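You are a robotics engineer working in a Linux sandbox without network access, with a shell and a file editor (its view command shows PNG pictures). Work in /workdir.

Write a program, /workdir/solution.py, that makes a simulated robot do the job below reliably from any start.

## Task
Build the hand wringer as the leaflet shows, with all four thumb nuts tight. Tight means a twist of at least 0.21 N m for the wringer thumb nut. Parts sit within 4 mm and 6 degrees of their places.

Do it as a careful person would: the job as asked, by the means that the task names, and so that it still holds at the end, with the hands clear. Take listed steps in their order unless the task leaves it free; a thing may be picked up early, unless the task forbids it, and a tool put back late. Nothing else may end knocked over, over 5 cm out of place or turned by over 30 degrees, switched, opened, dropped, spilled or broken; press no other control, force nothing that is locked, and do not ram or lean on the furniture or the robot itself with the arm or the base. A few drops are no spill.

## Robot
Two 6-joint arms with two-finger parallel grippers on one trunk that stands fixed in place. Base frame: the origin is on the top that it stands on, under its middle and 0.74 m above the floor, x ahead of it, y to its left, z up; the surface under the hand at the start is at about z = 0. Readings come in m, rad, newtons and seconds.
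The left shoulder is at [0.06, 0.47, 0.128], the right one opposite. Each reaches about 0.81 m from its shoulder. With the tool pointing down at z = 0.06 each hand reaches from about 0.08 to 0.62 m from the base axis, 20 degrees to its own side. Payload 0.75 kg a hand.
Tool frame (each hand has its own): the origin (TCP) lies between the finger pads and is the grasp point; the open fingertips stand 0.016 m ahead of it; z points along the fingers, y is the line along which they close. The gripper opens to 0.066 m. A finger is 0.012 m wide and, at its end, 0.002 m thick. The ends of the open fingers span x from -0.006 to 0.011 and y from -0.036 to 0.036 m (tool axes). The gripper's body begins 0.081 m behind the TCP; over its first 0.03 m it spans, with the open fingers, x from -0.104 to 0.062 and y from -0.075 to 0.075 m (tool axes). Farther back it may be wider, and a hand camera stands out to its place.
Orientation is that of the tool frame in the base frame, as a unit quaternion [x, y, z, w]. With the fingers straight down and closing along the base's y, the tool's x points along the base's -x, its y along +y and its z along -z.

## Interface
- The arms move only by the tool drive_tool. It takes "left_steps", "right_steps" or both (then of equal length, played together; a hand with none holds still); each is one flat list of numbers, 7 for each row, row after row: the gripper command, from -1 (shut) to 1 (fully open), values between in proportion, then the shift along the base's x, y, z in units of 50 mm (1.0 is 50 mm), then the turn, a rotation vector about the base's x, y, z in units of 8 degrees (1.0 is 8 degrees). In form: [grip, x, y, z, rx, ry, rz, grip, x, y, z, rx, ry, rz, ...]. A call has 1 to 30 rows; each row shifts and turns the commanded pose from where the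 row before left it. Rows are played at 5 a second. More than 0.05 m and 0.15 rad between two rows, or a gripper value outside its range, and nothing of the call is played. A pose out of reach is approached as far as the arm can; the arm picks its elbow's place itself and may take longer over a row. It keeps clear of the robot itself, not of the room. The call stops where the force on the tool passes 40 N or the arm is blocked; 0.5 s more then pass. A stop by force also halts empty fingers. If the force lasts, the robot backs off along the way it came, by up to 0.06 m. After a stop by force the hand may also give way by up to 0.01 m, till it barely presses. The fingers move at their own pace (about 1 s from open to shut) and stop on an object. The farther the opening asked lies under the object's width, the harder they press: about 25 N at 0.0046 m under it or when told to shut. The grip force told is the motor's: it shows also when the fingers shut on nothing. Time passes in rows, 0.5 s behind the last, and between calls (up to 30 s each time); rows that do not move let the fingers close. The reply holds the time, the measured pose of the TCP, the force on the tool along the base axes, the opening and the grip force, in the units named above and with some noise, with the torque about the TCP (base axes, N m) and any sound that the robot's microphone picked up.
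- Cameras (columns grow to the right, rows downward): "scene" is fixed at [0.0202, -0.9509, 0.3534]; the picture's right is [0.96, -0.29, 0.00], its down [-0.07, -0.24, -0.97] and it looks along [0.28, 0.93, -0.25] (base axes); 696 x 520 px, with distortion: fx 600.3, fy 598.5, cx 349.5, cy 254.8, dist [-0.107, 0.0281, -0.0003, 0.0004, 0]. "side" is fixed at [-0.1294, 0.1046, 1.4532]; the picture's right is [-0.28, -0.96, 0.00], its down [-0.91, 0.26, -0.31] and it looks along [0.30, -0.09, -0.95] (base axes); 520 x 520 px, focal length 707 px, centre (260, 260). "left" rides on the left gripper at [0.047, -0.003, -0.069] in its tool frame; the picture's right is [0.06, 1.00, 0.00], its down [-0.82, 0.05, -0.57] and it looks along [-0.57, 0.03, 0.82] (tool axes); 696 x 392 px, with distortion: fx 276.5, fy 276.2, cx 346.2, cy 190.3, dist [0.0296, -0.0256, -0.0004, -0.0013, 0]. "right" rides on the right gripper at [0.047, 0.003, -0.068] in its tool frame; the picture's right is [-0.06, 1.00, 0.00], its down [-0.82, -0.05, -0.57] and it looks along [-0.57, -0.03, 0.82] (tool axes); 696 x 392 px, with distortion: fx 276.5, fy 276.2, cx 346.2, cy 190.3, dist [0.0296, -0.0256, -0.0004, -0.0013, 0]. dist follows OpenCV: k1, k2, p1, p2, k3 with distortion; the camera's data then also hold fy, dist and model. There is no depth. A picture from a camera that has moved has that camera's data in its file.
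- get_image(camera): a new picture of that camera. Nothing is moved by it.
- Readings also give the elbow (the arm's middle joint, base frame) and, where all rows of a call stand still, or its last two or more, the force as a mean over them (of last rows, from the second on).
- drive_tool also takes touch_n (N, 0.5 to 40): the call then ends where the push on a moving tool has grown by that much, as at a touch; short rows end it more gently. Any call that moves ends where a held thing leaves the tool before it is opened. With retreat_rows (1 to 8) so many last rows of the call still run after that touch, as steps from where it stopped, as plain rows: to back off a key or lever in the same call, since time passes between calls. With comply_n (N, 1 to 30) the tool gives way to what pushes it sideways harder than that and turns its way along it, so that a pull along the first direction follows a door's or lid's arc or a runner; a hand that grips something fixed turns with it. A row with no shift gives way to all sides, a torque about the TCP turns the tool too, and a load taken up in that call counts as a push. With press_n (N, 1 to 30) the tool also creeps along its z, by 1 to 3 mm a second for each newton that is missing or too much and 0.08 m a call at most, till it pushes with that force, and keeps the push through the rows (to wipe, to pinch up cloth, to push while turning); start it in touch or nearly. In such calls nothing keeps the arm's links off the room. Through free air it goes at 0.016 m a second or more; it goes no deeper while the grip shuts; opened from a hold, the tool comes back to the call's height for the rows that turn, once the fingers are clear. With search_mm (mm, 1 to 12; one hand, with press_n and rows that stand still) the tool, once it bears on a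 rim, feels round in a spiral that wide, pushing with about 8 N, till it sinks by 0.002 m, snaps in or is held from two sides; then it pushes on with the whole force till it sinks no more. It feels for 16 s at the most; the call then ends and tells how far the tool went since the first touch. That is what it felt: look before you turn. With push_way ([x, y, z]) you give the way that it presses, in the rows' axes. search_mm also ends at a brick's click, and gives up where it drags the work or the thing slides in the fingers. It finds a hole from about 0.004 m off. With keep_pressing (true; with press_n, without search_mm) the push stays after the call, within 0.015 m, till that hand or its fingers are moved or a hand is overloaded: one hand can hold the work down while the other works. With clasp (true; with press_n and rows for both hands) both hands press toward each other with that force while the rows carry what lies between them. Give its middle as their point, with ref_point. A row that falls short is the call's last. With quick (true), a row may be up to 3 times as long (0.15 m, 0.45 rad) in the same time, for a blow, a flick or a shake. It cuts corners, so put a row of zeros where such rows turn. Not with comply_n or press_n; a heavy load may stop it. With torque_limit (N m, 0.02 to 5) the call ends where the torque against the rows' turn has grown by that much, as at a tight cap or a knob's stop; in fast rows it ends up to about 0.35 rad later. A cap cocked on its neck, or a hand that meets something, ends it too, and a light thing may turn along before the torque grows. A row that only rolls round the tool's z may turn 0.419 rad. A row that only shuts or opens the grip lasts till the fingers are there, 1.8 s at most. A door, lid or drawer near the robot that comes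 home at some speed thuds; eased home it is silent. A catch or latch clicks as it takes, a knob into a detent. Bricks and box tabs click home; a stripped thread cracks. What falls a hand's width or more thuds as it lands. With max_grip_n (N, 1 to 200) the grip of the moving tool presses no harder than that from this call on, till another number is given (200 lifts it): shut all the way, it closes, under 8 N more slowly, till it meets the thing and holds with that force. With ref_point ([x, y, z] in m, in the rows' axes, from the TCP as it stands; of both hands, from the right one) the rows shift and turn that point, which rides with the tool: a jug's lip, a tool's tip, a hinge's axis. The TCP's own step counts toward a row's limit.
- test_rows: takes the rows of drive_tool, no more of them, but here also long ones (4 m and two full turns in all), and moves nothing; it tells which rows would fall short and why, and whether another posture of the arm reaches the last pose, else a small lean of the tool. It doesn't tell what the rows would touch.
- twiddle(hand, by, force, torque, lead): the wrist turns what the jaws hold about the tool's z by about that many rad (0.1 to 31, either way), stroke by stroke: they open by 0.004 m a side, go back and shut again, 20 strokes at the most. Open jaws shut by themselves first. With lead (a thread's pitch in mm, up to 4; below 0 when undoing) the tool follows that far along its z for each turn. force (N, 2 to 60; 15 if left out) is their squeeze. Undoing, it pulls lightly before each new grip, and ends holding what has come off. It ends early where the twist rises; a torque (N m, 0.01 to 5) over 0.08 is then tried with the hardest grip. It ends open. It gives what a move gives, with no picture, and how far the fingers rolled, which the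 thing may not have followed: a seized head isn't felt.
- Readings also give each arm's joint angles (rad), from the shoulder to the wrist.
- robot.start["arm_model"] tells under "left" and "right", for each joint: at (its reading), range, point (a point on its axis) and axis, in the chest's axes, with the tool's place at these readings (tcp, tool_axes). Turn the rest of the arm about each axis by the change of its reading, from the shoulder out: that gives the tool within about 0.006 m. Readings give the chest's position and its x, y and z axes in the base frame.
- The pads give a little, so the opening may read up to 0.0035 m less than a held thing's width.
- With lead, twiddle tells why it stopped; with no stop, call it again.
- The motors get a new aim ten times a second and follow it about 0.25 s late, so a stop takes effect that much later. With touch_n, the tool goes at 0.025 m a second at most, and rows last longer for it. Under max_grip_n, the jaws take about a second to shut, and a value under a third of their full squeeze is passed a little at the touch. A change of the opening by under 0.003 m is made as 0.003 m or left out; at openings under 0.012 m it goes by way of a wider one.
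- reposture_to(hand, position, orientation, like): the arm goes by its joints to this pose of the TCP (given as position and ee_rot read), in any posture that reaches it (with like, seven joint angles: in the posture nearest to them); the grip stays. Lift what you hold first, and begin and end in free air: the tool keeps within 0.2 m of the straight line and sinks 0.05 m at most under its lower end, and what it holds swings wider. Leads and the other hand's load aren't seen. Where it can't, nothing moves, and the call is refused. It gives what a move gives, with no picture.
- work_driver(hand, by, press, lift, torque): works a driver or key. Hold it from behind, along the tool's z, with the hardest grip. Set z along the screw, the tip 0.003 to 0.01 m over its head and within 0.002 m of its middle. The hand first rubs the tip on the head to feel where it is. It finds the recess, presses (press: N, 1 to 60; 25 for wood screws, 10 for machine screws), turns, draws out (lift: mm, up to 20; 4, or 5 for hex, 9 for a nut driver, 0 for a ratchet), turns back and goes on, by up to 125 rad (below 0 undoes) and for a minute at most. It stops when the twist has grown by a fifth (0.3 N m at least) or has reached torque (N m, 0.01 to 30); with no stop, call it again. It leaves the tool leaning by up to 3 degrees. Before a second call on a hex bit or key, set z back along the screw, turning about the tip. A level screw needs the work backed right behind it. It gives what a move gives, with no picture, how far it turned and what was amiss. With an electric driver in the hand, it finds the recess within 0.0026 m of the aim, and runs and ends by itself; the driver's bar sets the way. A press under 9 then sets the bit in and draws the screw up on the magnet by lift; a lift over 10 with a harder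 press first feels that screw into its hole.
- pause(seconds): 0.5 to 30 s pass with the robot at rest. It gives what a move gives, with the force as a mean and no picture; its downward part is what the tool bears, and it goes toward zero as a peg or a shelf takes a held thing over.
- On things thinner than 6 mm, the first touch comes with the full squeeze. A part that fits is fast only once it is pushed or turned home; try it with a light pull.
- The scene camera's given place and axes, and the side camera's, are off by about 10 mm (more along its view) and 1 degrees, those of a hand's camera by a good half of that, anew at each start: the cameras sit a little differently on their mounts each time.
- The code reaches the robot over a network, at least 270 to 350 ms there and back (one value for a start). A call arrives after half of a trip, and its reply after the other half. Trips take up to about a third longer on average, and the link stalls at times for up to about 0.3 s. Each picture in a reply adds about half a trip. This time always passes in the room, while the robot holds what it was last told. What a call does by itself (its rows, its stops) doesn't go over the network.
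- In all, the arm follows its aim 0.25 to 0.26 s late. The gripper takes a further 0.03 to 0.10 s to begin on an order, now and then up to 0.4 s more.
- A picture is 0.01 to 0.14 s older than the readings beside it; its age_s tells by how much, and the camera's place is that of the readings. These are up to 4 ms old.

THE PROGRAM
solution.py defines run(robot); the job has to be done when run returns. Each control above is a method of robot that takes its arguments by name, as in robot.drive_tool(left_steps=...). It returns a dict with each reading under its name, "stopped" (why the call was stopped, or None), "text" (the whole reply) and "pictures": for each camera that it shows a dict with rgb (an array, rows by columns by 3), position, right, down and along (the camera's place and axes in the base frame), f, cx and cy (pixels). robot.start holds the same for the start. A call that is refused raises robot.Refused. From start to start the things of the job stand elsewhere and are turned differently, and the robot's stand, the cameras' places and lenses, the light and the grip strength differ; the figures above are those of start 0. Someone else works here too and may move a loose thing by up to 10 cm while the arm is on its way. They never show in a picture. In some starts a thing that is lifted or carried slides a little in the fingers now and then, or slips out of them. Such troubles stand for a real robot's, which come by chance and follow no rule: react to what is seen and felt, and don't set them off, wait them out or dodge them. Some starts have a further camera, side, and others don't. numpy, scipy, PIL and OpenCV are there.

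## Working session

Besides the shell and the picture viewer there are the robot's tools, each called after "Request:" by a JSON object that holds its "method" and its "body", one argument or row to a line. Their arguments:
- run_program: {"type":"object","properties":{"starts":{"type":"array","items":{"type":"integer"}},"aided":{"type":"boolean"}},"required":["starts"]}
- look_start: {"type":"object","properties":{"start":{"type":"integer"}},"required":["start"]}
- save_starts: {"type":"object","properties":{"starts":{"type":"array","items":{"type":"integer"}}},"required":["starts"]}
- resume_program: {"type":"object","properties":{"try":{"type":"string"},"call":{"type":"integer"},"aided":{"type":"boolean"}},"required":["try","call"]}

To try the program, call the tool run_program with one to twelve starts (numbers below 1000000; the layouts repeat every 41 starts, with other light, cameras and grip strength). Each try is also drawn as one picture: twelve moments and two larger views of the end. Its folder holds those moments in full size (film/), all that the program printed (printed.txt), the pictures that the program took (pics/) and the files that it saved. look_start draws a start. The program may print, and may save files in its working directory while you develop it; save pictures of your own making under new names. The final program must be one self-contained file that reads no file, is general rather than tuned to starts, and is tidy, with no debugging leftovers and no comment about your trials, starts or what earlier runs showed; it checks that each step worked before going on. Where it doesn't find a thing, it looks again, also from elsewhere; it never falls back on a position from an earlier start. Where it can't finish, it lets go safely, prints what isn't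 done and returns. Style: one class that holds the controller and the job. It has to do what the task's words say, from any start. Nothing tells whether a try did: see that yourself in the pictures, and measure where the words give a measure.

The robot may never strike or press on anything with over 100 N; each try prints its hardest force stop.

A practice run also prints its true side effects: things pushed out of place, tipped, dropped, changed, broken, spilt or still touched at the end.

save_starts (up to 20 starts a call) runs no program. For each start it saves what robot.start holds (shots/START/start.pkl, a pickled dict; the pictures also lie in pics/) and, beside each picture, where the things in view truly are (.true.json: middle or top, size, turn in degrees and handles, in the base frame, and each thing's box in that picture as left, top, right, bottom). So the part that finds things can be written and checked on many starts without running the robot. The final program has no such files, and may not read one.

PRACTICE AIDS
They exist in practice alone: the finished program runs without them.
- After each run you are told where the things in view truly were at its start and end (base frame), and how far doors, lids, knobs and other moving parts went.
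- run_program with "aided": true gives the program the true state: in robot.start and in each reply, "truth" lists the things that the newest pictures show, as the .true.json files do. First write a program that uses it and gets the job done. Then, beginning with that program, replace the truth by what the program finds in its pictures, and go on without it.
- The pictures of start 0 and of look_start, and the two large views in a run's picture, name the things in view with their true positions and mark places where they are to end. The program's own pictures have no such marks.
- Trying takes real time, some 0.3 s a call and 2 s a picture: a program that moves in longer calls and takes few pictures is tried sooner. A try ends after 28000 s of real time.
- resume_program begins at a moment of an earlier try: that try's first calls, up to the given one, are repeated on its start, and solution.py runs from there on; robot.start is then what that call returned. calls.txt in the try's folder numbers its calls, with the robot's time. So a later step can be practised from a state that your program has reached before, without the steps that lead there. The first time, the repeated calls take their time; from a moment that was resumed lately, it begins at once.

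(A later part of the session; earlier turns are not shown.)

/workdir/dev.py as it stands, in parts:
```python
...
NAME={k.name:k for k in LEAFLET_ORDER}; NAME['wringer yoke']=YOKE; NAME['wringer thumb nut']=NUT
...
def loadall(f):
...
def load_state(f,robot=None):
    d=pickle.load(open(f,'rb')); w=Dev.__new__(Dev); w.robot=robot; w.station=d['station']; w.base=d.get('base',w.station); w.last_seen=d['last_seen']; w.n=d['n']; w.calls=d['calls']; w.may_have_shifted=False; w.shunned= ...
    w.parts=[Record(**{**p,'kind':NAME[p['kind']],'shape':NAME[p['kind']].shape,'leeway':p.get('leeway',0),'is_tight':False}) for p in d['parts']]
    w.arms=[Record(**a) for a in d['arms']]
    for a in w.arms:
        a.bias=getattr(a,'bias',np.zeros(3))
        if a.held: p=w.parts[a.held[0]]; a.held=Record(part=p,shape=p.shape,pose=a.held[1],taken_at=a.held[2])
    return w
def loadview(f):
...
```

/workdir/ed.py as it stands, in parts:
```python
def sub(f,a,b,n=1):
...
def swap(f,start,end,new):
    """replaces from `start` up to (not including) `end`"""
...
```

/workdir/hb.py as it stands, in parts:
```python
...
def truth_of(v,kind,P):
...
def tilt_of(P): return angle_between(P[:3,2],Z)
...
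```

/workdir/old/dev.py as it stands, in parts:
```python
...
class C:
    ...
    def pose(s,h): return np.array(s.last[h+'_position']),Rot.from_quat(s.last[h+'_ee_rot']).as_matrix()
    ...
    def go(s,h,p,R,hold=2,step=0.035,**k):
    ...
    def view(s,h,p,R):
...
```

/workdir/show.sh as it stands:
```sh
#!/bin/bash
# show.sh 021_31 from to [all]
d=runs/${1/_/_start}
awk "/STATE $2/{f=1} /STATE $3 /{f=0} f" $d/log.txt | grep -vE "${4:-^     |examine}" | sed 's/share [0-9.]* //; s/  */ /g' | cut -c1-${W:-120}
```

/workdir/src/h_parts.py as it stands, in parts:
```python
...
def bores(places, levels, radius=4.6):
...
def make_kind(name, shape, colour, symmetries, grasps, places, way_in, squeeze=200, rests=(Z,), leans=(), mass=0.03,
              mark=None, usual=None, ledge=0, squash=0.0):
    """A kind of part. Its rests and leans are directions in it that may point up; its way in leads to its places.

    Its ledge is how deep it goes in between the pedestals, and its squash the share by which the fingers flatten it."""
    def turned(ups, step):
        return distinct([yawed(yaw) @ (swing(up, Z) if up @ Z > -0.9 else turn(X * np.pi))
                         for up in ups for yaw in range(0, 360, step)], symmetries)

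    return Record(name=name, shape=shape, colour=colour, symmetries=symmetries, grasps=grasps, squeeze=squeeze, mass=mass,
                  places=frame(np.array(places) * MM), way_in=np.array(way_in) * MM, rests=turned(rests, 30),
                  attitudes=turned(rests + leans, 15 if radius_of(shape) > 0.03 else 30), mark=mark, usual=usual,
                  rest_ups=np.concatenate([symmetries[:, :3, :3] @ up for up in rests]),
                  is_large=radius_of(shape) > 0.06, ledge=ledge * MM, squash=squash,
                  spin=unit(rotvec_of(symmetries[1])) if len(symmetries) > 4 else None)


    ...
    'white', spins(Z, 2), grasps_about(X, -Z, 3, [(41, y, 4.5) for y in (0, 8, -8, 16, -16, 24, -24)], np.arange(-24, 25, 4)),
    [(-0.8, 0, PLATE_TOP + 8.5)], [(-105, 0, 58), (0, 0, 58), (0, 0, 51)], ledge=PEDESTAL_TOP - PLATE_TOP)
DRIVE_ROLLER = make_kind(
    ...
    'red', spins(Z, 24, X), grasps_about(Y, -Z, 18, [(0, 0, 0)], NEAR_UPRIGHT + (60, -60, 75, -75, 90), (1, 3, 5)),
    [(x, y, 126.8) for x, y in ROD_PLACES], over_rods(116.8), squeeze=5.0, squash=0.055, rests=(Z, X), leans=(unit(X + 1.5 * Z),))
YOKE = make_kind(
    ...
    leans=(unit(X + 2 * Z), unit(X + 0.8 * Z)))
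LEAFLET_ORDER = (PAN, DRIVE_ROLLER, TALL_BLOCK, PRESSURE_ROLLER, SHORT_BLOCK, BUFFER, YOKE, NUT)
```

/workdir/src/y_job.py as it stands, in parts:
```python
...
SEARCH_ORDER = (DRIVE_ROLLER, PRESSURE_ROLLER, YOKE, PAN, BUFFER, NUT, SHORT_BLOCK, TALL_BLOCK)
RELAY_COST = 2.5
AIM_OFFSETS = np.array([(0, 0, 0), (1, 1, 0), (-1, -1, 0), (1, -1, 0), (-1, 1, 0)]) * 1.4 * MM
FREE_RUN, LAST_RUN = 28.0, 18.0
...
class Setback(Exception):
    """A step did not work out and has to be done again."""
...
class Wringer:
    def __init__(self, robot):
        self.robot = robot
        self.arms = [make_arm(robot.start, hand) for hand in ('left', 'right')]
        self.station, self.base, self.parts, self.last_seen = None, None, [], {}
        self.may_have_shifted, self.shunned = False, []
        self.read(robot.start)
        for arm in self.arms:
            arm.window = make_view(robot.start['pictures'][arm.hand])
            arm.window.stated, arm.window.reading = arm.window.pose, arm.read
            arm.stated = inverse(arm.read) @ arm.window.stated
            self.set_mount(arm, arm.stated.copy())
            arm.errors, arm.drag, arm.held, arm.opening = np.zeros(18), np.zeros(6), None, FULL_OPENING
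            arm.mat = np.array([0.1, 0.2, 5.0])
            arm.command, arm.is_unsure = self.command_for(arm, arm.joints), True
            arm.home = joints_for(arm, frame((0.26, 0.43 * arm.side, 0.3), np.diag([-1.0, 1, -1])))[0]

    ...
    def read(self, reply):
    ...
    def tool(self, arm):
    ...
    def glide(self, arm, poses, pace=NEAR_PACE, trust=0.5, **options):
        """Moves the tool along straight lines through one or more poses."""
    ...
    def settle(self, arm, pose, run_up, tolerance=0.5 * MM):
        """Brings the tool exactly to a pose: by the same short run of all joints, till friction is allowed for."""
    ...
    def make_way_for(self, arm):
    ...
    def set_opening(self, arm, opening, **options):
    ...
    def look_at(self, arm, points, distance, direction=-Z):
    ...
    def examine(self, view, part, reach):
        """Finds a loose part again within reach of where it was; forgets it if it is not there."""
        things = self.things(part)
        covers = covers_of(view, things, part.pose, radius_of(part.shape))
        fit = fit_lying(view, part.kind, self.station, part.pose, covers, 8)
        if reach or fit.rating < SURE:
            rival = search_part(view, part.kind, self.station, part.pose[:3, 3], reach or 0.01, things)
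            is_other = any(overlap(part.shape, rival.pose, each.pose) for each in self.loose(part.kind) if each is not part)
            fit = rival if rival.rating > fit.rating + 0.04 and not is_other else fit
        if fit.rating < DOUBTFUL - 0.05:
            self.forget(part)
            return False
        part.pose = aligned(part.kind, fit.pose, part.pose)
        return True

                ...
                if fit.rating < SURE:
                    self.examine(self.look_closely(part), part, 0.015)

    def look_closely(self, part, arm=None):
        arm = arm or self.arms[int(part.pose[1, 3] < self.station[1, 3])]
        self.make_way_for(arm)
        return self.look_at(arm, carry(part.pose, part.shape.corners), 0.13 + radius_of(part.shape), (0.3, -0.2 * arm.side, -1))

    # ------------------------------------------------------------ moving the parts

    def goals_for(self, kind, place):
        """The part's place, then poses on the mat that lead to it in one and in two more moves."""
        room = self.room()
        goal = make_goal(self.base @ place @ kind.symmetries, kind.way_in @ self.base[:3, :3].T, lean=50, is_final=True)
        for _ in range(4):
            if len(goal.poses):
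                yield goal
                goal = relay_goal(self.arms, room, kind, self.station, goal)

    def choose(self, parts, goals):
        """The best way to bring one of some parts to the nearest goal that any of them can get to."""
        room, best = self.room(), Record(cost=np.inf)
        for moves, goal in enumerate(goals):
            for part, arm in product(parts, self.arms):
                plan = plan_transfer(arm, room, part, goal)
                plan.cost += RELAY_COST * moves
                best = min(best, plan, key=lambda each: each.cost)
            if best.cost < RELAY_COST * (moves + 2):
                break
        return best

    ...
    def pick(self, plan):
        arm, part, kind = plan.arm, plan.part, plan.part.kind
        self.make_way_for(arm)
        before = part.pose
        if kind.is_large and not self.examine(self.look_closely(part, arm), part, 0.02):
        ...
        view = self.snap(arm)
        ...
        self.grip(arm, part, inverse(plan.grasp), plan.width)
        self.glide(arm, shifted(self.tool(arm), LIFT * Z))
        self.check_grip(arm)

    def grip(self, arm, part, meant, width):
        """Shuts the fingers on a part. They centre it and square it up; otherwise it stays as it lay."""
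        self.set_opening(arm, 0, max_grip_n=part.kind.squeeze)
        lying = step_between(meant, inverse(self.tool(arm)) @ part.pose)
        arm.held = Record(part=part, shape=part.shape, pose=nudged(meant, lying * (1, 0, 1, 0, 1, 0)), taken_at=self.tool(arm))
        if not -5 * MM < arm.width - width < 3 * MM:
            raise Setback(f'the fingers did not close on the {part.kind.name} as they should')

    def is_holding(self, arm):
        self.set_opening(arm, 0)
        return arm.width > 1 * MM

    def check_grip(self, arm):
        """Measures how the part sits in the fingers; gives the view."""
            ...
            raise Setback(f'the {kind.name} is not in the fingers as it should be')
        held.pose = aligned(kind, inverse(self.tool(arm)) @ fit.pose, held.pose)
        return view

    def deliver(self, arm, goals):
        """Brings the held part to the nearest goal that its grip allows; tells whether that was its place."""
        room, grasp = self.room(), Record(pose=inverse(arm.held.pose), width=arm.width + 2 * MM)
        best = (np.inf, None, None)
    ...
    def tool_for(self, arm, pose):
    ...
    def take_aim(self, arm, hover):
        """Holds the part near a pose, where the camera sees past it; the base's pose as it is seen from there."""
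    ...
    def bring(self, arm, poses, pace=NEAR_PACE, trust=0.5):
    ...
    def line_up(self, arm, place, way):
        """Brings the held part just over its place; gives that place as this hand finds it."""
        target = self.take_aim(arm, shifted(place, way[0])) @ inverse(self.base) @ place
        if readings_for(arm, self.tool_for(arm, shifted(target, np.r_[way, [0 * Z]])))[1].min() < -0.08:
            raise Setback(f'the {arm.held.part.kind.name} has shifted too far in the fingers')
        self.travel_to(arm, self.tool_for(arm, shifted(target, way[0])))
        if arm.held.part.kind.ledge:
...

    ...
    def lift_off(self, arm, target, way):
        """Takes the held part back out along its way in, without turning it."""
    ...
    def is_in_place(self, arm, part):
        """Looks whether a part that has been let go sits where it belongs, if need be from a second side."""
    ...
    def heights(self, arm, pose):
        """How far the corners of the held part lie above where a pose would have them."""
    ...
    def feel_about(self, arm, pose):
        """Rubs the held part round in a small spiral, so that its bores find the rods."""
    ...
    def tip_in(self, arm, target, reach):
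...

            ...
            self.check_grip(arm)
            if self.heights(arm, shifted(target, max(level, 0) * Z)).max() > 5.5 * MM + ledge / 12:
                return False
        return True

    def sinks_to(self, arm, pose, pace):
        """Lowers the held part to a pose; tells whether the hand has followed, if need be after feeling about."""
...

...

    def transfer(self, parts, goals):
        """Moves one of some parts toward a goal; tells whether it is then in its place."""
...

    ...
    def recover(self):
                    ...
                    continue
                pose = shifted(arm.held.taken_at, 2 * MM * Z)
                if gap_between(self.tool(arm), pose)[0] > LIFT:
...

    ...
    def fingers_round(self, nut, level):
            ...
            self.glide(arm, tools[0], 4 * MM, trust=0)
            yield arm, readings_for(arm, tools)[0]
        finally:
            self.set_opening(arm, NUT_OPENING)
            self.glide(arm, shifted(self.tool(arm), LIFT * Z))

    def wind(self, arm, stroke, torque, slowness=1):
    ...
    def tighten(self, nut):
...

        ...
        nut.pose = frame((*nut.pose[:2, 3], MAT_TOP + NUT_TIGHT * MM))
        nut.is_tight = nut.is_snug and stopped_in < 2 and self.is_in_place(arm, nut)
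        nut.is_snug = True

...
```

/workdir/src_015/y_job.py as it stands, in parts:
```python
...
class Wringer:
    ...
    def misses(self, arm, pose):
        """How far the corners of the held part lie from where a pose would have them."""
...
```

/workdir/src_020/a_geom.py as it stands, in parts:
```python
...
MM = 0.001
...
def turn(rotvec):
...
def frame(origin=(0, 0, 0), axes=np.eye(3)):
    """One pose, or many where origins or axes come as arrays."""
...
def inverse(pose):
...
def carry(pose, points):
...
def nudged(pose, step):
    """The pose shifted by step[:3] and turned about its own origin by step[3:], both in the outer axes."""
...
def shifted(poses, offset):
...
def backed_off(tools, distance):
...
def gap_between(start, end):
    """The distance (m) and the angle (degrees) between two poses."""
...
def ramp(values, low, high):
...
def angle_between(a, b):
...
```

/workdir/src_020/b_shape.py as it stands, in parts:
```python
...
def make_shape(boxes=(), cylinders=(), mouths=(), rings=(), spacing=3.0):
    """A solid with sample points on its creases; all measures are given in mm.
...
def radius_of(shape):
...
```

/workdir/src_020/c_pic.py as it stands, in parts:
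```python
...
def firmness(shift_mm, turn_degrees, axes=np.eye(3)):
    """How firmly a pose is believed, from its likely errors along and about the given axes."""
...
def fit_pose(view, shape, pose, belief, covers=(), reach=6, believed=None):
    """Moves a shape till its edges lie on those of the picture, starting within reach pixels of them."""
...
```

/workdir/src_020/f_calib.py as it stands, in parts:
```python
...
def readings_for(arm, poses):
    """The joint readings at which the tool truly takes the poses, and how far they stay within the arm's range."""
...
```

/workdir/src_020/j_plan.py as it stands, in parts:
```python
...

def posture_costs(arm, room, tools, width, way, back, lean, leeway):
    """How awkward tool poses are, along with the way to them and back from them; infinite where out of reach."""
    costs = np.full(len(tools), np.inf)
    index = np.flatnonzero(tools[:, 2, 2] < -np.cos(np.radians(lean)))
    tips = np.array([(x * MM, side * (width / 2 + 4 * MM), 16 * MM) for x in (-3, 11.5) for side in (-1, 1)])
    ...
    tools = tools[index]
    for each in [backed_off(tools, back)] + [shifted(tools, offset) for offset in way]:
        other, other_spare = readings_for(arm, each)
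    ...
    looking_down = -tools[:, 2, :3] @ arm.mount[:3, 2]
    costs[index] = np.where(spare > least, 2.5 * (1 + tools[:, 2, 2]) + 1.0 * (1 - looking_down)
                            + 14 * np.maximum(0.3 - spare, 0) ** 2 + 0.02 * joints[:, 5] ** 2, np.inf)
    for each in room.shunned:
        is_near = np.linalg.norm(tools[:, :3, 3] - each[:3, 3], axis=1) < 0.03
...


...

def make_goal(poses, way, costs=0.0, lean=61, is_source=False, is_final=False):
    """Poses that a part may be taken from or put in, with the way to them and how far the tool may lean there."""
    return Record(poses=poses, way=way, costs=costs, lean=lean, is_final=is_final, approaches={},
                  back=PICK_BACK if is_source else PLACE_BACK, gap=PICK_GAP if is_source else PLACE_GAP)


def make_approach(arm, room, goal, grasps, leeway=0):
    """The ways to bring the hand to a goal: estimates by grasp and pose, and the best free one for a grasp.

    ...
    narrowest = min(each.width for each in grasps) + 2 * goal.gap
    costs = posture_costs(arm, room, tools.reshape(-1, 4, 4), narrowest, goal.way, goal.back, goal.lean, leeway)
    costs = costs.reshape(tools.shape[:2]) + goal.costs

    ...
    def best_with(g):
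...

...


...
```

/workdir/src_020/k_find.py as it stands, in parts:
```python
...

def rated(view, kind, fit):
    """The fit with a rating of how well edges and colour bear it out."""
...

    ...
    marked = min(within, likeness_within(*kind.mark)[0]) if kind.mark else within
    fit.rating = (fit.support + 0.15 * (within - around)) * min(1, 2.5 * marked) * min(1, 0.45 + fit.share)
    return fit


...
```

```bash
cd /workdir; cat w9.py; python w9.py 021 2>&1 | tail -30
```

```text
import sys,glob,pickle,numpy as np
for d in sorted(glob.glob('runs/%s_start*'%sys.argv[1])):
    last={}
    for f in sorted(glob.glob(d+'/view*.pkl')):
        v=pickle.load(open(f,'rb'))
        if v['station'] is None: continue
        fitted={k for k,P,ft in v['parts'] if ft}
        for t in v['truth'] or []:
            c=np.array(t['centre'])*1e3
            if abs(c[0]-424)<45 and c[2]>25:
                key=t['name']+('%+d'%np.sign(c[1]-np.round(v['station'][1,3]*1e3)) if 'block' in t['name'] else '')
                if 'buffer' in key or 'nut' in key: continue
                last[key]=(c,t.get('tilt'),t.get('yaw'))
    if 'wringer yoke' not in last: print(d,'no yoke'); continue
    o=last['wringer yoke'][0]*(1,1,0)
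    print(d[5:],' '.join('%s(%.1f %.1f %.1f t%s)'%(k.split()[0][:4],*(c-o),t) for k,(c,t,y) in sorted(last.items())))
021_start18 drip(0.0 2.0 32.0 t0) driv(1.0 -14.0 64.0 t34) pres(1.0 -1.0 105.0 t34) shor(1.0 98.0 116.0 t0) shor(1.0 -98.0 116.0 t0) tall(1.0 98.0 85.0 t0) tall(1.0 -98.0 85.0 t0) wrin(0.0 0.0 156.0 t0)
021_start19 drip(1.0 -1.0 32.0 t0) driv(-1.0 -13.0 64.0 t11) pres(0.0 -1.0 105.0 t11) shor(0.0 98.0 116.0 t0) shor(0.0 -98.0 116.0 t0) tall(0.0 98.0 85.0 t0) tall(0.0 -98.0 85.0 t0) wrin(0.0 0.0 156.0 t0)
021_start2 drip(0.0 2.0 32.0 t0) driv(0.0 -13.0 64.0 t11) pres(0.0 0.0 105.0 t11) shor(0.0 100.0 116.0 t0) shor(0.0 -97.0 116.0 t0) tall(0.0 100.0 85.0 t0) tall(0.0 -98.0 85.0 t0) wrin(0.0 0.0 156.0 t0)
021_start21 drip(1.0 0.0 32.0 t0) driv(2.0 -14.0 64.0 t34) pres(2.0 0.0 105.0 t11) shor(2.0 99.0 116.0 t0) shor(1.0 -98.0 116.0 t0) tall(1.0 99.0 85.0 t0) tall(1.0 -98.0 85.0 t0) wrin(0.0 0.0 156.0 t0)
runs/021_start31 no yoke
021_start32 drip(2.0 1.0 34.0 t3) driv(0.0 -12.0 64.0 t11) pres(2.0 0.0 105.0 t11) shor(1.0 100.0 116.0 t0) shor(1.0 -97.0 116.0 t0) tall(1.0 100.0 85.0 t0) tall(1.0 -98.0 85.0 t0) wrin(0.0 0.0 156.0 t0)
021_start33 drip(-1.0 0.0 32.0 t0) driv(-1.0 -14.0 64.0 t11) pres(-1.0 0.0 105.0 t11) shor(-7.0 98.0 116.0 t0) shor(4.0 -98.0 116.0 t0) tall(-7.0 97.0 85.0 t0) tall(5.0 -98.0 85.0 t0) wrin(0.0 0.0 156.0 t0)
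021_start34 drip(0.0 -1.0 32.0 t0) driv(0.0 -14.0 64.0 t34) pres(1.0 -1.0 105.0 t11) shor(1.0 98.0 116.0 t0) shor(0.0 -99.0 116.0 t0) tall(0.0 98.0 85.0 t0) tall(0.0 -99.0 85.0 t0) wrin(0.0 0.0 156.0 t0)
runs/021_start36 no yoke
021_start37 drip(0.0 -1.0 32.0 t0) driv(1.0 -15.0 64.0 t34) pres(1.0 -2.0 105.0 t11) shor(0.0 97.0 116.0 t0) shor(1.0 -100.0 116.0 t0) tall(0.0 97.0 85.0 t0) tall(1.0 -100.0 85.0 t0) wrin(0.0 0.0 156.0 t0)
runs/021_start38 no yoke
021_start39 drip(0.0 0.0 32.0 t0) driv(0.0 -15.0 64.0 t34) pres(1.0 -2.0 105.0 t11) shor(1.0 98.0 116.0 t0) shor(0.0 -99.0 116.0 t0) tall(1.0 98.0 85.0 t0) tall(0.0 -99.0 85.0 t0) wrin(0.0 0.0 156.0 t0)
```

```bash
cd /workdir; ./show.sh 021_38 pressure0 short0 '^     ' | head -12; python - <<'E'
from dev import *
import glob,re
# all close examinations of large parts: support and colour
rows=[]
for d in sorted(glob.glob('runs/02[01]_start*')):
    for n,l,k,P in loadall(d+'/fits.pkl'):
        if l.startswith('exam') and k!='station' and NAME[k].is_large:
            v=loadview(f'{d}/view{n:03d}.pkl'); kind=NAME[k]
            f=fit_pose(v,kind.shape,P,firmness(.01,.01),[],2); rated(v,kind,f)
            rows.append((k,d[5:],n,l,round(f.support,2),round(f.rating,2),round(f.share,2)))
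for k in set(r[0] for r in rows):
    a=np.array([r[4:] for r in rows if r[0]==k]); print(k,len(a),np.percentile(a[:,0],[0,10,50]),np.percentile(a[:,1],[0,10,50]))
for r in rows:
    if r[5]<0.58: print(r)
E
```

```text
STATE pressure0 call 213 t 543 cpu 92
 plan pressure roller left cost 0.51 [246.9 341.6 50.5] up [-0. 0. 1.] lean 8 w40 cpu 0.0
 examine v63 pressure roller False 0.34 [0. 0. 0.] [0. 0. 0.]
 SETBACK the pressure roller is no longer where it was
 found pressure roller [247.7 339.6 50.5] up [ 0. -0. 1.]
 plan pressure roller left cost 0.62 [247.7 339.6 50.5] up [ 0. -0. 1.] lean 23 w40 cpu 0.0
 examine v68 pressure roller False 0.32 [0. 0. 0.] [0. 0. 0.]
 SETBACK the pressure roller is no longer where it was
 found pressure roller [247.9 342.2 50.8] up [-0. 0. 1.]
 plan pressure roller left cost 1.11 [247.9 342.2 50.8] up [-0. 0. 1.] lean 8 w40 cpu 0.0
 examine v73 pressure roller False 0.31 [0. 0. 0.] [0. 0. 0.]
 SETBACK the pressure roller is no longer where it was
pressure roller 30 [0.37  0.399 0.57 ] [0.32  0.33  0.645]
drip pan 42 [0.42 0.51 0.57] [0.46  0.561 0.645]
drive roller 24 [0.5  0.53 0.59] [0.57 0.61 0.68]
yoke 22 [0.63  0.671 0.71 ] [0.76  0.802 0.85 ]
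('drip pan', '020_start16', 24, 'exam 0.50 True', np.float64(0.44), np.float64(0.5), np.float64(1.0))
('drip pan', '020_start16', 28, 'exam 0.57 True', np.float64(0.51), np.float64(0.57), np.float64(1.0))
('drip pan', '020_start26', 31, 'exam 0.50 True', np.float64(0.42), np.float64(0.5), np.float64(0.95))
('drip pan', '021_start31', 24, 'exam 0.52 True', np.float64(0.57), np.float64(0.55), np.float64(1.0))
('drip pan', '021_start32', 24, 'exam 0.46 True', np.float64(0.57), np.float64(0.46), np.float64(1.0))
('pressure roller', '021_start36', 55, 'exam 0.54 True', np.float64(0.6), np.float64(0.54), np.float64(1.0))
('pressure roller', '021_start37', 59, 'exam 0.49 True', np.float64(0.58), np.float64(0.49), np.float64(1.0))
('drip pan', '021_start38', 25, 'exam 0.55 True', np.float64(0.5), np.float64(0.56), np.float64(1.0))
('drive roller', '021_start38', 40, 'exam 0.57 True', np.float64(0.5), np.float64(0.57), np.float64(1.0))
('pressure roller', '021_start38', 63, 'exam 0.34 False', np.float64(0.4), np.float64(0.34), np.float64(1.0))
('pressure roller', '021_start38', 68, 'exam 0.32 False', np.float64(0.38), np.float64(0.33), np.float64(1.0))
('pressure roller', '021_start38', 73, 'exam 0.31 False', np.float64(0.37), np.float64(0.32), np.float64(1.0))
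('pressure roller', '021_start38', 78, 'exam 0.33 False', np.float64(0.4), np.float64(0.33), np.float64(1.0))
('pressure roller', '021_start38', 83, 'exam 0.32 False', np.float64(0.39), np.float64(0.33), np.float64(1.0))
('pressure roller', '021_start38', 88, 'exam 0.33 False', np.float64(0.4), np.float64(0.33), np.float64(1.0))
('pressure roller', '021_start38', 93, 'exam 0.35 False', np.float64(0.41), np.float64(0.35), np.float64(1.0))
```

```bash
cd /workdir; cat > hn.py <<'E'
from hb import *
from multiprocessing import Pool
RING=make_shape([],[((0,0,0),2,0.1,0.1)],rings=[((0,0,7.5),8.0)],spacing=2)
def ring_support(v,P):
    f=fit_pose(v,RING,P,firmness((1,1,2),1),[Record(shape=NUT.shape,pose=shifted(P,-1*MM*P[:3,2]))],3.5)
    return f.support,f.share
def one(a):
    d,n,l,P=a; v=loadview(f'{d}/view{n:03d}.pkl'); t=truth_of(v,NUT,P)
    if t is None: return None
    return (d[5:],n,l.split()[0],t['tilt'],round(tilt_of(P)),*np.round(ring_support(v,P),2))
if __name__=='__main__':
    D=[(d,n,l,P) for d in sorted(glob.glob('runs/018_start*')+glob.glob('runs/02[01]_start*')) for n,l,k,P in loadall(d+'/fits.pkl') if k=='thumb nut']
    with Pool(2) as p: R=[r for r in p.map(one,D,8) if r]
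    a=np.array([r[5] for r in R if r[3]<100]); print(len(a),np.percentile(a,[50,90,99,100]))
    for r in R:
        if r[3]>100 or r[5]>.33: print(*r)
E
python hn.py; cat src/a_geom.py | sed -n 1,91p
```

```text
836 [0.08 0.21 0.36 0.91]
018_start13 129 exam 90 90 0.91 0.86
018_start13 132 exam 90 90 0.61 0.86
018_start4 47 exam 0 5 0.49 0.86
018_start5 130 exam 180 18 0.0 0.0
018_start5 131 exam 180 180 0.0 0.0
018_start5 138 exam 180 180 0.0 0.0
018_start5 139 exam 180 180 0.0 0.0
018_start5 140 held 180 179 0.0 0.0
020_start11 136 held 1 1 0.34 1.0
020_start11 137 held 2 1 0.36 1.0
020_start24 215 held 3 1 0.36 1.0
020_start24 216 held 0 0 0.38 1.0
021_start19 148 exam 90 90 0.69 0.86
021_start2 167 held 3 3 0.35 1.0
021_start2 183 exam 180 0 0.63 1.0
021_start2 184 held 180 8 0.45 1.0
021_start2 185 held 173 1 0.67 1.0
021_start2 186 held 173 0 0.65 1.0
021_start2 187 held 173 0 0.58 1.0
021_start2 189 inplace 180 0 0.0 0.0
021_start33 49 exam 48 50 0.6 0.86
021_start33 81 exam 47 50 0.78 0.86
021_start39 149 held 1 4 0.38 1.0
021_start39 150 held 0 1 0.34 1.0
"""Builds the hand wringer with two arms, guided by the cameras on the hands."""
from contextlib import contextmanager
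from functools import cache
from itertools import islice, product
from types import SimpleNamespace as Record

import cv2
import numpy as np
from scipy.optimize import least_squares
from scipy.spatial.transform import Rotation

MM = 0.001
X, Y, Z = np.eye(3)
MAT_TOP = 9 * MM
MOVING_JOINTS = [0, 1, 3, 4, 5, 6]


# ---------------------------------------------------------------- rigid motions

def turn(rotvec):
    return cv2.Rodrigues(np.asarray(rotvec, float))[0]


def rotvec_of(matrix):
    return Rotation.from_matrix(matrix[..., :3, :3]).as_rotvec()


def frame(origin=(0, 0, 0), axes=np.eye(3)):
    """One pose, or many where origins or axes come as arrays."""
    pose = np.zeros(np.broadcast_shapes(np.shape(origin)[:-1], np.shape(axes)[:-2]) + (4, 4))
    pose[..., :3, :3], pose[..., :3, 3], pose[..., 3, 3] = axes, origin, 1
    return pose


def inverse(pose):
    return frame(-pose[:3, :3].T @ pose[:3, 3], pose[:3, :3].T)


def carry(pose, points):
    return np.asarray(points) @ pose[:3, :3].T + pose[:3, 3]


def nudged(pose, step):
    """The pose shifted by step[:3] and turned about its own origin by step[3:], both in the outer axes."""
    return frame(pose[:3, 3] + step[:3], turn(step[3:]) @ pose[:3, :3])


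def shifted(poses, offset):
    return frame(poses[..., :3, 3] + offset, poses[..., :3, :3])


def backed_off(tools, distance):
    return shifted(tools, -distance * tools[..., :3, 2])


def step_between(start, end):
    return np.concatenate([end[..., :3, 3] - start[..., :3, 3],
                           rotvec_of(end[..., :3, :3] @ np.swapaxes(start[..., :3, :3], -1, -2))], -1)


def gap_between(start, end):
    """The distance (m) and the angle (degrees) between two poses."""
    step = step_between(start, end)
    return np.linalg.norm(step[:3]), np.degrees(np.linalg.norm(step[3:]))


def unit(vector):
    return vector / (np.linalg.norm(vector, axis=-1, keepdims=True) + 1e-12)


def ramp(values, low, high):
    return np.clip((values - low) / (high - low), 0, 1)


def yawed(degrees):
    return turn(Z * np.radians(degrees))


def heading(vector):
    return np.degrees(np.arctan2(vector[1], vector[0]))


def angle_between(a, b):
    return np.degrees(np.arccos(np.clip(unit(a) @ unit(b), -1, 1)))


def swing(a, b):
    """The smallest rotation that takes direction a to direction b."""
    return turn(unit(np.cross(a, b)) * np.radians(angle_between(a, b)))
```

```bash
cd /workdir; cp -r src src_021; cat ed.py; cat > e1.py <<'E'
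from ed import *
# --- parts
sub('h',"""              mark=None, usual=None, ledge=0, squash=0.0):""","""              mark=None, usual=None, ledge=0, squash=0.0):""")
sub('h',"[(-0.8, 0, PLATE_TOP + 8.5)]","[(-1.1, 0, PLATE_TOP + 8.5)]")
sub('h',"squeeze=5.0, squash=0.055","squeeze=3.5, squash=0.055")
sub('h',"""LEAFLET_ORDER =""","""HUB_RIM = make_shape([], [((0, 0, 0), 2, 0.1, 0.1)], rings=bores([(0, 0)], [7.5], 8), spacing=2)
NUT_OVERTURNED = frame(4 * MM * Z, turn(X * np.pi))
LEAFLET_ORDER =""")
# --- finding
sub('k','''def rated(view, kind, fit):''','''def is_overturned(view, kind, pose):
    """Whether a near view shows the rim of a nut's hub on the face that is taken for the plain one."""
    eye = carry(inverse(pose), view.pose[:3, 3])
    return (kind is NUT and np.linalg.norm(eye) < 0.17 and angle_between(eye, Z) < 55
            and fit_pose(view, HUB_RIM, pose, firmness((1, 1, 2), 1), reach=3.5).support > 0.48)


def rated(view, kind, fit):''')
sub('k','''min(1, 0.45 + fit.share)
    return fit''','''min(1, 0.45 + fit.share)
    fit.rating *= 0.6 if is_overturned(view, kind, fit.pose) else 1
    return fit''')
# --- planning
sub('j','''def posture_costs(arm, room, tools, width, way, back, lean, leeway):
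    """How awkward tool poses are, along with the way to them and back from them; infinite where out of reach."""
    costs = np.full(len(tools), np.inf)
    index = np.flatnonzero(tools[:, 2, 2] < -np.cos(np.radians(lean)))''','''def posture_costs(arm, room, tools, width, goal, leeway):
    """How awkward tool poses at a goal are, along with the way to them and back from them; infinite where out of reach."""
    costs = np.full(len(tools), np.inf)
    index = np.flatnonzero(tools[:, 2, 2] < -np.cos(np.radians(goal.lean)))''')
sub('j',"[backed_off(tools, back)] + [shifted(tools, offset) for offset in way]:","[backed_off(tools, goal.back)] + [shifted(tools, offset) for offset in goal.way]:")
sub('j',"""1.0 * (1 - looking_down)
""","""1.0 * (1 - looking_down)
                            + 3.0 * goal.needs_top_view * ramp(looking_down, 0.55, 0.4)
""")
sub('j','''def make_goal(poses, way, costs=0.0, lean=61, is_source=False, is_final=False):''','''def make_goal(poses, way, costs=0.0, lean=61, is_source=False, is_final=False, needs_top_view=False):''')
sub('j',"is_final=is_final, approaches={},","is_final=is_final, needs_top_view=needs_top_view, approaches={},")
sub('j',"narrowest, goal.way, goal.back, goal.lean, leeway)","narrowest, goal, leeway)")
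# --- job
sub('y',"lean=50, is_final=True)","lean=50, is_final=True,\n                         needs_top_view=kind is BUFFER)")
sub('y',"from types","from types") if 0 else None
sub('a',"from contextlib","from collections import Counter\nfrom contextlib")
sub('y',"""RELAY_COST = 2.5
""","""CLOSE_LOOKS = [(0.3, -0.2), (-0.15, 0.25), (0.65, 0.2), (0.1, -0.65)]
RELAY_COST = 2.5
""")
sub('y',"self.may_have_shifted, self.shunned = False, []","self.may_have_shifted, self.shunned, self.misses = False, [], Counter()")
sub('y',"""        if fit.rating < DOUBTFUL - 0.05:
""","""        if fit.rating < DOUBTFUL - 0.05:
            self.misses[part.kind.name] += 1
""")
swap('y','    def look_closely(','    # ------------------------------------------------------------ moving','''    def look_closely(self, part, arm=None):
        """A near view of a part, from another side after each time that one of its kind was not made out."""
        arm = arm or self.arms[int(part.pose[1, 3] < self.station[1, 3])]
        ahead, across = CLOSE_LOOKS[self.misses[part.kind.name] % len(CLOSE_LOOKS)]
        self.make_way_for(arm)
        return self.look_at(arm, carry(part.pose, part.shape.corners), 0.13 + radius_of(part.shape), (ahead, across * arm.side, -1))

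''')
sub('y',"""        self.glide(arm, shifted(self.tool(arm), LIFT * Z))
        self.check_grip(arm)

""","""        self.glide(arm, shifted(self.tool(arm), LIFT * Z))
        self.check_grip(arm)
        arm.held.is_askew, arm.held.first = self.has_slid(arm.held, 6.5 * MM), arm.held.pose

""")
sub('y',"""        arm.held = Record(part=part, shape=part.shape, pose=nudged(meant, lying * (1, 0, 1, 0, 1, 0)), taken_at=self.tool(arm))
""","""        arm.held = Record(part=part, shape=part.shape, pose=nudged(meant, lying * (1, 0, 1, 0, 1, 0)), first=meant, width=width,
                          taken_at=self.tool(arm))
""")
sub('y',"""        self.set_opening(arm, 0)
        return arm.width > 1 * MM
""","""        \"\"\"Whether the fingers shut on their part, not on nothing or on a rod.\"\"\"
        self.set_opening(arm, 0)
        return arm.width > np.clip(arm.held.width - 9 * MM, 1 * MM, 9 * MM)

    @staticmethod
    def has_slid(held, limit):
        \"\"\"Whether a soft part has slid or swung in the fingers so far that its pose there cannot be trusted.\"\"\"
        slid, swung = gap_between(held.first, held.pose)
        return held.part.kind.squash > 0 and (slid > limit or swung > 12)
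""")
sub('y',"""held.pose)
        return view
""","""held.pose)
        if is_overturned(view, kind, fit.pose):
            held.pose = held.pose @ NUT_OVERTURNED
            raise Setback(f'the {kind.name} is the other way up')
        return view
""")
sub('y',"""        for moves, goal in enumerate(goals):
            cost, index = make_approach(arm, room, goal, [grasp], 2.5 * MM).best_with(0)
""","""        for moves, goal in enumerate(goals):
            if goal.is_final and arm.held.is_askew:
                continue
            cost, index = make_approach(arm, room, goal, [grasp], 2.5 * MM).best_with(0)
""")
sub('y',"""        target = self.take_aim(arm, shifted(place, way[0])) @ inverse(self.base) @ place
        if readings_for(arm, self.tool_for(arm, shifted(target, np.r_[way, [0 * Z]])))[1].min() < -0.08:
""","""        target = self.take_aim(arm, shifted(place, way[0])) @ inverse(self.base) @ place
        spare = readings_for(arm, self.tool_for(arm, shifted(target, np.r_[way, [0 * Z]])))[1].min()
        if spare < -0.08 or self.has_slid(arm.held, 5 * MM):
""")
sub('y',"""            if self.heights(arm, shifted(target, max(level, 0) * Z)).max() > 5.5 * MM + ledge / 12:
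                return False
""","""            if self.heights(arm, shifted(target, max(level, 0) * Z)).max() > 5.5 * MM + ledge / 12:
                return False
            if level > 0:
                self.settle(arm, self.tool_for(arm, shifted(target, 7 * MM * Z)), 9 * MM * Z, 1 * MM)
""")
swap('y','    def sinks_to(','    def transfer(','''    def sinks_to(self, arm, pose, pace, slack=6.5 * MM):
        """Lowers the held part to a pose; tells whether the hand has followed, if need be after feeling about."""
        self.bring(arm, pose, pace, trust=0)
        if self.heights(arm, pose).mean() > 5.5 * MM and not arm.held.part.kind.squash:
            self.feel_about(arm, pose)
        return self.heights(arm, pose).mean() < slack

    def goes_along(self, arm, pose, slack):
        """The same, and whether the part has then gone along with the hand."""
        if not self.sinks_to(arm, pose, TOUCH_PACE, slack - 0.5 * MM):
            return False
        self.check_grip(arm)
        return self.heights(arm, pose).max() < slack and not self.has_slid(arm.held, 5 * MM)

    def enter(self, arm, over):
        """Gets the rods under the held part into its bores, if need be by trying a little to each side; gives how deep.

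        A soft part may slide in the fingers when it catches, so it has to go along till the rod is right through it."""
        stages = np.array([(16, 7), (23, 8), (33, 10)] if arm.held.part.kind.squash else [(16, 7)]) * MM
        for offset in AIM_OFFSETS:
            if offset.any():
                self.lift_off(arm, over, np.array([4 * MM * Z]))
                self.check_grip(arm)
                if self.has_slid(arm.held, 5 * MM):
                    break
                self.settle(arm, self.tool_for(arm, shifted(over, offset)), 8 * MM * Z)
            if all(self.goes_along(arm, shifted(over, offset - depth * Z), slack) for depth, slack in stages):
                return stages[-1, 0]
        return 0

    def slip_on(self, arm, target, height):
        """Lowers the held part over the rods in stages and presses it down; tells whether it may be let go.

        A bearing block keeps to the outer side of its play, so as to pass the roller's shoulder.
        A soft part that binds on its rod slides the rest of the way once it is no longer squeezed."""
        kind, depth = arm.held.part.kind, self.enter(arm, shifted(target, height * Z))
        if not depth:
            return False
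        outward = 1.3 * MM * Y * np.sign((target - self.base)[1, 3]) * (kind is TALL_BLOCK or kind is SHORT_BLOCK)
        levels = np.linspace(height - depth, (0 if kind.squash else -3) * MM, int(height / 0.026) + 2)[1:]
        is_down = all(self.sinks_to(arm, shifted(target, outward + level * Z), 5 * MM) for level in levels)
        if kind.squash or not is_down:
            return bool(kind.squash)
        self.check_grip(arm)
        return self.heights(arm, target).mean() < 4 * MM

''')
sub('y',"pose = shifted(arm.held.taken_at, 2 * MM * Z)","pose = shifted(arm.held.taken_at, 1 * MM * Z)")
sub('y',"""            yield arm, readings_for(arm, tools)[0]
        finally:""","""            yield arm, readings_for(arm, tools)[0]
        except Setback:
            self.may_have_shifted = True
            raise
        finally:""")
sub('y',"""        nut.is_tight = nut.is_snug and stopped_in < 2 and self.is_in_place(arm, nut)
""","""        if nut.is_snug and stopped_in < 2:
            nut.is_tight = self.is_in_place(arm, nut)
            self.may_have_shifted |= not nut.is_tight
""")
E
python e1.py && grep -n "posture_costs\|make_goal" src/*.py | wc -l; grep -n "Counter" src/*.py
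```

```text
def sub(f,a,b,n=1):
    f=f if '/' in f or f.endswith('dev.py') else [g for g in __import__('glob').glob('/workdir/src/%s_*.py'%f)][0]
    s=open(f).read(); assert a in s,(f,a[:80]); open(f,'w').write(s.replace(a,b,n))
def swap(f,start,end,new):
    """replaces from `start` up to (not including) `end`"""
    f=f if '/' in f or f.endswith('dev.py') else [g for g in __import__('glob').glob('/workdir/src/%s_*.py'%f)][0]
    s=open(f).read(); i=s.index(start); j=s.index(end,i+len(start)) if end else len(s); open(f,'w').write(s[:i]+new+s[j:])
7
src/a_geom.py:2:from collections import Counter
src/y_job.py:49:        self.may_have_shifted, self.shunned, self.misses = False, [], Counter()
```

```bash
cd /workdir; python - <<'E'
from ed import *
sub('dev.py',"w.shunned=[];","w.shunned=[]; w.misses=Counter();")
E
grep -n "!!" runs/021_start*/log.txt | grep -v "torque grew" | sed 's/  */ /g' | cut -c1-220; grep -n -B14 -A6 "!! .*force" runs/021_start33/log.txt | sed 's/  */ /g' | cut -c1-150 | head -40
```

```text
runs/021_start2/log.txt:149: !! #111 stopped in row 5 (right hand): the held thing left the tool; the commanded pose is now the measured one []
runs/021_start2/log.txt:209: !! #152 stopped in row 6 (right hand): the held thing left the tool; the commanded pose is now the measured one []
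runs/021_start2/log.txt:875: !! #611 stopped in row 12 (right hand): the held thing left the tool; the commanded pose is now the measured one ['heard: thud']
runs/021_start33/log.txt:915: !! #658 stopped in row 1 (left hand): the force on the tool passed its limit at 40 N (the readings are from after the stop); the commanded pose is now the measured one []
runs/021_start37/log.txt:595: !! #423 stopped in row 5 (left hand): the held thing left the tool; the commanded pose is now the measured one []
901- l t=1853 #648 n4 err [ 1.4 -1.4 -3.7] [-1.2 9.3 -2.5 4.8 -3.9 -7.1] [-8.5 11.2 -4.7] w34.9 
902-NOTE spun
903- NT spun t 1853 [450.3 98.9 171. ] [((424, -1, 156), -90.0), ((451, -98, 165), 19.0), ((451, 98, 171), -49.0), ((395, 98, 165), -147.0), ((395, -9
904- l t=1860 #649 n27 err [-0.8 -1. -2.6] [-1.6 5.1 0.9 -2.8 1.6 -0.2] [-3.1 1.5 1.3] w34.9 
905- view 150 crept [-0. -0.1 0.2]
906- l t=1863 #651 n5 err [ 0.4 -0.3 1.5] [ 0.9 0.7 -5.1 -0.9 4.1 1.8] [ 7.5 -4.6 0.6] w34.9 
907- l t=1865 #652 n5 err [0.3 0.4 0.5] [ -1.3 0. -5. 14.7 3.7 -16. ] [ 0.7 -1.4 3.3] w34.9 
908- l t=1867 #653 n6 err [-0.7 0. -0.5] [-0.3 -1.9 6.2 -8.1 -4.7 9.1] [ 0.9 -1.2 2.8] w34.9 
909- l t=1871 #654 n7 err [-0.4 -0. -0.9] [ 1.5 -4.3 14.2 -6.1 -8.3 6. ] [-11.3 5.6 -0.3] w26.5 
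910- l t=1874 #655 n9 err [ 1.8 -0.5 -2.9] [ 3.1 6.9 5.1 -24.8 -10.4 24.4] [ 4.3 -1.3 4.8] w35.3 
911- WIND n8 lim 0.20 False ang -0 f0 [0.04, 0.14, -0.05]
912- l t=1879 #656 n7 err [-1.4 -1. -2.3] [-3.9 -3.5 12.3 4.3 -8.6 7.7] [-10.1 4.2 -3.3] w26.7 
913- l t=1883 #657 n9 err [ 1.1 -0.5 -2.9] [-0.2 7.3 -2. 0. -2.7 -1. ] [3.8 0.2 3.5] w34.7 
914- WIND n8 lim 0.20 False ang -0 f0 [-0.05, 0.11, -0.18]
915: !! #658 stopped in row 1 (left hand): the force on the tool passed its limit at 40 N (the readings are from after the stop); the commanded pose i
916- l open 35.0 -> w34.0 f0.1
917- l t=1887 #660 n4 err [-0.4 0.6 5.3] [ 1.7 -8.4 -2.1 -2.7 3.4 -4.2] [ 0.8 -0.4 -4.3] w34.0 U
918- SETBACK the left arm was stopped: stopped in row 1 (left hand): the force on the tool passed its limit at 40 N (the readings are from after the s
919- l t=1890 #661 n12 err [ 3.8 4.5 -0.2] [ 8.7 -19.8 34. 4.8 -24.9 -13.2] [-2.3 6.7 -3.6] w34.0 
920- l open 66.0 -> w65.9 f0.1
921- view 151 crept [0.3 0.5 0.1]
```

```bash
cd /workdir; python - <<'E'
import glob,re,numpy as np
Z={}
for f in sorted(glob.glob('runs/021_start*/log.txt')):
    L=open(f).read().split('\n'); deep=False; z=[]
    for i,l in enumerate(L):
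        if l.startswith('STATE spin'): deep=False
        if l.startswith('NOTE spun'): deep=True
        if 'WIND' in l and 'False' in l and deep:
            m=re.search(r'err \[(.*?)\]',L[i-1]); z.append([float(x) for x in m[1].split()])
    if z: z=np.array(z); print(f[5:16],len(z),'z pct',np.percentile(z[:,2],[0,5,50,95,100]).round(1),'xy',np.percentile(np.hypot(z[:,0],z[:,1]),[50,95,100]).round(1))
E
grep -c "" runs/021_start33/log.txt; grep -E "NOTE|SETBACK|NT " runs/021_start33/log.txt | sed 's/  */ /g' | cut -c1-170 | tail -32
```

```text
021_start18 29 z pct [-2.4 -1.8 -0.4  1.1  1.8] xy [0.6 1.7 1.8]
021_start19 35 z pct [-1.7 -1.5  0.4  1.3  1.9] xy [1.  2.1 2.8]
021_start21 29 z pct [-2.6 -2.6 -0.3  1.8  4.2] xy [0.7 1.7 1.7]
021_start32 31 z pct [-3.8 -3.  -0.3  1.   1.3] xy [0.7 1.2 1.6]
021_start33 21 z pct [-3.9 -3.8 -1.1  0.6  1.7] xy [0.8 1.5 1.9]
021_start34 29 z pct [-3.5 -2.7 -0.5  1.5  1.8] xy [0.8 1.4 2.2]
021_start37 25 z pct [-3.8 -3.1 -0.2  2.1  2.7] xy [0.6 1.7 2.2]
021_start39 28 z pct [-2.5 -2.3 -0.5  1.5  2.3] xy [0.8 1.9 2.5]
1174
NOTE spun
 NT spun t 1531 [393.9 -97.8 171. ] [((424, -1, 156), -90.0), ((451, -98, 165), 19.0), ((451, 98, 171), -49.0), ((395, 98, 171), 73.0), ((395, -98, 171), -5.0)]
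NOTE spun
 NT spun t 1684 [394.3 99. 171. ] [((424, -1, 156), -90.0), ((451, -98, 165), 19.0), ((451, 98, 171), -49.0), ((395, 98, 171), 73.0), ((395, -98, 165), 133.0)]
NOTE spun
 NT spun t 1853 [450.3 98.9 171. ] [((424, -1, 156), -90.0), ((451, -98, 165), 19.0), ((451, 98, 171), -49.0), ((395, 98, 165), -147.0), ((395, -98, 165), 133.0)]
 SETBACK the left arm was stopped: stopped in row 1 (left hand): the force on the tool passed its limit at 40 N (the readings are from after the stop); the commanded pose
NOTE base [0.0.0.][0.0.0.]
NOTE snug
 NT snug t 1914 [394.3 99. 163.3] [((423, 0, 156), -90.0), ((451, -99, 165), 19.0), ((452, 97, 164), -24.0), ((396, 98, 165), -145.0), ((395, -98, 165), 134.0)]
NOTE snug
 NT snug t 1988 [393.9 -97.8 163.3] [((423, -1, 156), -91.0), ((451, -99, 165), 19.0), ((452, 97, 164), -24.0), ((396, 98, 165), -145.0), ((395, -98, 165), 134.0)]
NOTE snug
 NT snug t 2072 [449.9 -97.9 163.3] [((423, -1, 156), -91.0), ((451, -99, 165), 19.0), ((452, 97, 164), -24.0), ((396, 98, 165), -145.0), ((395, -98, 163), -11.0)]
 SETBACK the fingers did not close on a thumb nut as they should
NOTE tight
 NT tight t 2134 [393.9 -97.8 163.3] [((418, 1, 156), -87.0), ((451, -95, 163), -133.0), ((441, 100, 165), -15.0), ((385, 98, 165), -163.0), ((395, -98, 163), -15.0)]
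 SETBACK the fingers did not close on a thumb nut as they should
 SETBACK the fingers did not close on a thumb nut as they should
 SETBACK the fingers did not close on a thumb nut as they should
 SETBACK the fingers did not close on a thumb nut as they should
 SETBACK the fingers did not close on a thumb nut as they should
NOTE notinplace
NOTE snug
 NT snug t 2307 [449.9 -97.9 163.3] [((418, 2, 156), -87.0), ((450, -94, 163), -143.0), ((440, 101, 165), 75.0), ((384, 98, 166), 164.0), ((394, -97, 163), -12.0)]
 SETBACK the fingers did not close on a thumb nut as they should
 SETBACK the fingers did not close on a thumb nut as they should
 SETBACK the fingers did not close on a thumb nut as they should
 SETBACK the fingers did not close on a thumb nut as they should
NOTE notinplace
NOTE snug
 NT snug t 2438 [449.9 -97.9 163.3] [((418, 2, 156), -87.0), ((450, -94, 163), -146.0), ((440, 102, 165), -95.0), ((384, 99, 167), 165.0), ((394, -97, 163), -11.0)]
```

```bash
cd /workdir; awk '/NT snug t 1988/{f=1} /NT tight t 2134/{f=0} f' runs/021_start33/log.txt | sed 's/  */ /g; s/the commanded pose.*//' | cut -c1-150 | tail -42
```

```text
 r t=2059 #715 n9 err [ 0.7 -0.5 0.4] [-1.2 -0.3 -1.6 -1.1 0.3 -1.4] [-8.1 -4.7 0.3] w35.1 
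 WIND n8 lim 0.20 False ang -0 f0 [0.09, 0.05, -0.12]
 r t=2062 #716 n7 err [ 0.8 -0.4 0.4] [-3. 2.5 -5.9 -1.4 8.1 -5.6] [ 7. 2. -1.3] w26.9 
 r t=2065 #717 n9 err [-0.1 0.1 -0.6] [-0.8 -5.1 12.6 3.5 -9.6 -5.2] [-8.9 -5.5 -1.8] w34.9 
 WIND n8 lim 0.20 False ang 0 f0 [0.07, 0.04, -0.16]
 !! #718 stopped in row 5 (right hand): the torque grew by the amount asked; 
 r t=2069 #719 n1 err [ 1.1 0.2 -0.7] [ 0.2 11.5 -20.4 -10.7 16.8 -12.6] [12.9 5.7 -3.9] w26.5 U
 WIND n8 lim 0.20 True ang 21 f24 [0.0, -0.03, 0.39]
 r open 35.0 -> w35.6 f0.0
 r t=2072 #721 n4 err [ 0. 1.4 12.2] [ 0.4 -4.3 -29.6 2.2 18.9 -5.9] [ 0.2 0.4 -4.7] w35.6 U
NOTE snug
 NT snug t 2072 [449.9 -97.9 163.3] [((423, -1, 156), -91.0), ((451, -99, 165), 19.0), ((452, 97, 164), -24.0), ((396, 98, 165), -145.0), ((395, -98, 
 r t=2074 #722 n4 err [2.2 0.2 0.7] [-0.5 1.7 -5.1 -2.9 -5.1 2.5] [11. 3.7 1.1] w35.6 
 view 155 crept [ 0.1 0.1 -0. ]
 r t=2077 #724 n5 err [ 0.3 -1.6 -1.6] [-3.5 -4.7 14.7 1. -5.8 -6.9] [-13.1 -7.1 -2.8] w35.6 
 r t=2079 #725 n5 err [-0.1 0.1 2.5] [-0.6 -3.8 -0.4 3.1 -0.6 -1.6] [14. 7.1 2.1] w35.6 
 r t=2081 #726 n5 err [0.1 0.2 0.4] [ 1.6 4. -10.7 -4.1 6. 4.7] [7.8 3.8 0.2] w35.6 
 r t=2083 #727 n6 err [-0.5 0.2 -2.6] [ 0.6 -1.4 11.4 0.3 -7.7 -2.9] [14. 7.2 1.8] w35.6 
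 r t=2089 #728 n14 err [ 0. 0.4 -2. ] [ -0.1 3.3 3.4 9.8 -4.2 -18.1] [ 8.1 3.5 -0.1] w26.5 
 r t=2093 #729 n9 err [-1.1 -0.8 -2.6] [ -1.7 -7. 23.5 4.2 -11.4 -0.7] [-10. -5. 0.9] w35.4 
 WIND n8 lim 0.33 False ang 1 f0 [-0.09, 0.05, -0.13]
 !! #730 stopped in row 9 (right hand): the torque grew by the amount asked; 
 r t=2098 #731 n1 err [ 1.3 -8.9 -1.4] [-15.6 -3.1 2. -16. 21.4 -4.5] [ 4.3 -6.6 -4.5] w22.4 U
 r open 35.0 -> w35.1 f0.0
 r t=2102 #733 n4 err [ 1.7 1.7 13.2] [ 0.4 -7.7 -26.5 -0.3 9. 5.4] [ 4.3 2.2 -1.4] w35.1 U
 SETBACK the fingers did not close on a thumb nut as they should
 r t=2108 #734 n23 err [ 0.1 -0.5 -1.3] [ 0.5 -5.8 14.4 -3.2 -11.4 -0.6] [-4.8 -5.9 -1.5] w35.1 
 view 156 crept [-0.1 0. 0.1]
 r t=2111 #736 n7 err [-0.5 0.3 -0.3] [ 2. 1.2 -0.9 -2.4 1.7 3.6] [ 2.5 4.2 -0.2] w35.1 
 r t=2113 #737 n5 err [0.9 0.4 0.3] [-0.9 4.4 -8.3 -0.1 3.8 3.1] [ 9.6 10.8 4.8] w35.1 
 r t=2115 #738 n6 err [-0.4 -0.1 -0.6] [ 1.2 -1.6 4.8 -1.8 -3.2 3. ] [ 9.8 11.1 4. ] w35.1 
 r t=2124 #739 n24 err [-1. 1. -1.1] [ 3.5 -3.9 10.3 -1.8 -10.8 -12.5] [ 9.6 10.4 3.3] w26.5 
 r t=2128 #740 n14 err [-1.4 -0.5 -0.3] [ 2.2 -4.2 8. -1.7 -2. -0.3] [ 9.9 10.1 3.4] w34.4 
 WIND n13 lim 0.33 False ang -0 f0 [-0.07, 0.05, -0.09]
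 !! #741 stopped in row 4 (right hand): the torque grew by the amount asked; 
 r t=2131 #742 n1 err [ 0.3 -0.2 -0.2] [-0.7 -3.6 6.8 0.1 -7.5 -4.4] [ -9.4 -9.8 -15.2] w26.5 U
 WIND n13 lim 0.22 True ang -0 f24 [0.15, -0.14, -0.2]
 r open 35.0 -> w35.4 f0.0
 r t=2134 #744 n4 err [ 0. 0.9 10.5] [ -0.6 -8.7 -20.5 4.4 6.7 -14.2] [-9.4 -9.9 -5.5] w35.4 U
 view 157 crept [ 0.3 -0.2 0. ]
 inplace v157 True 0.84 share 0.81 [ 0.1 -0.5 0.7] [ 0.4 0. -0. ] T[ 1.1 -0.2 -0.3] t0
NOTE tight
```

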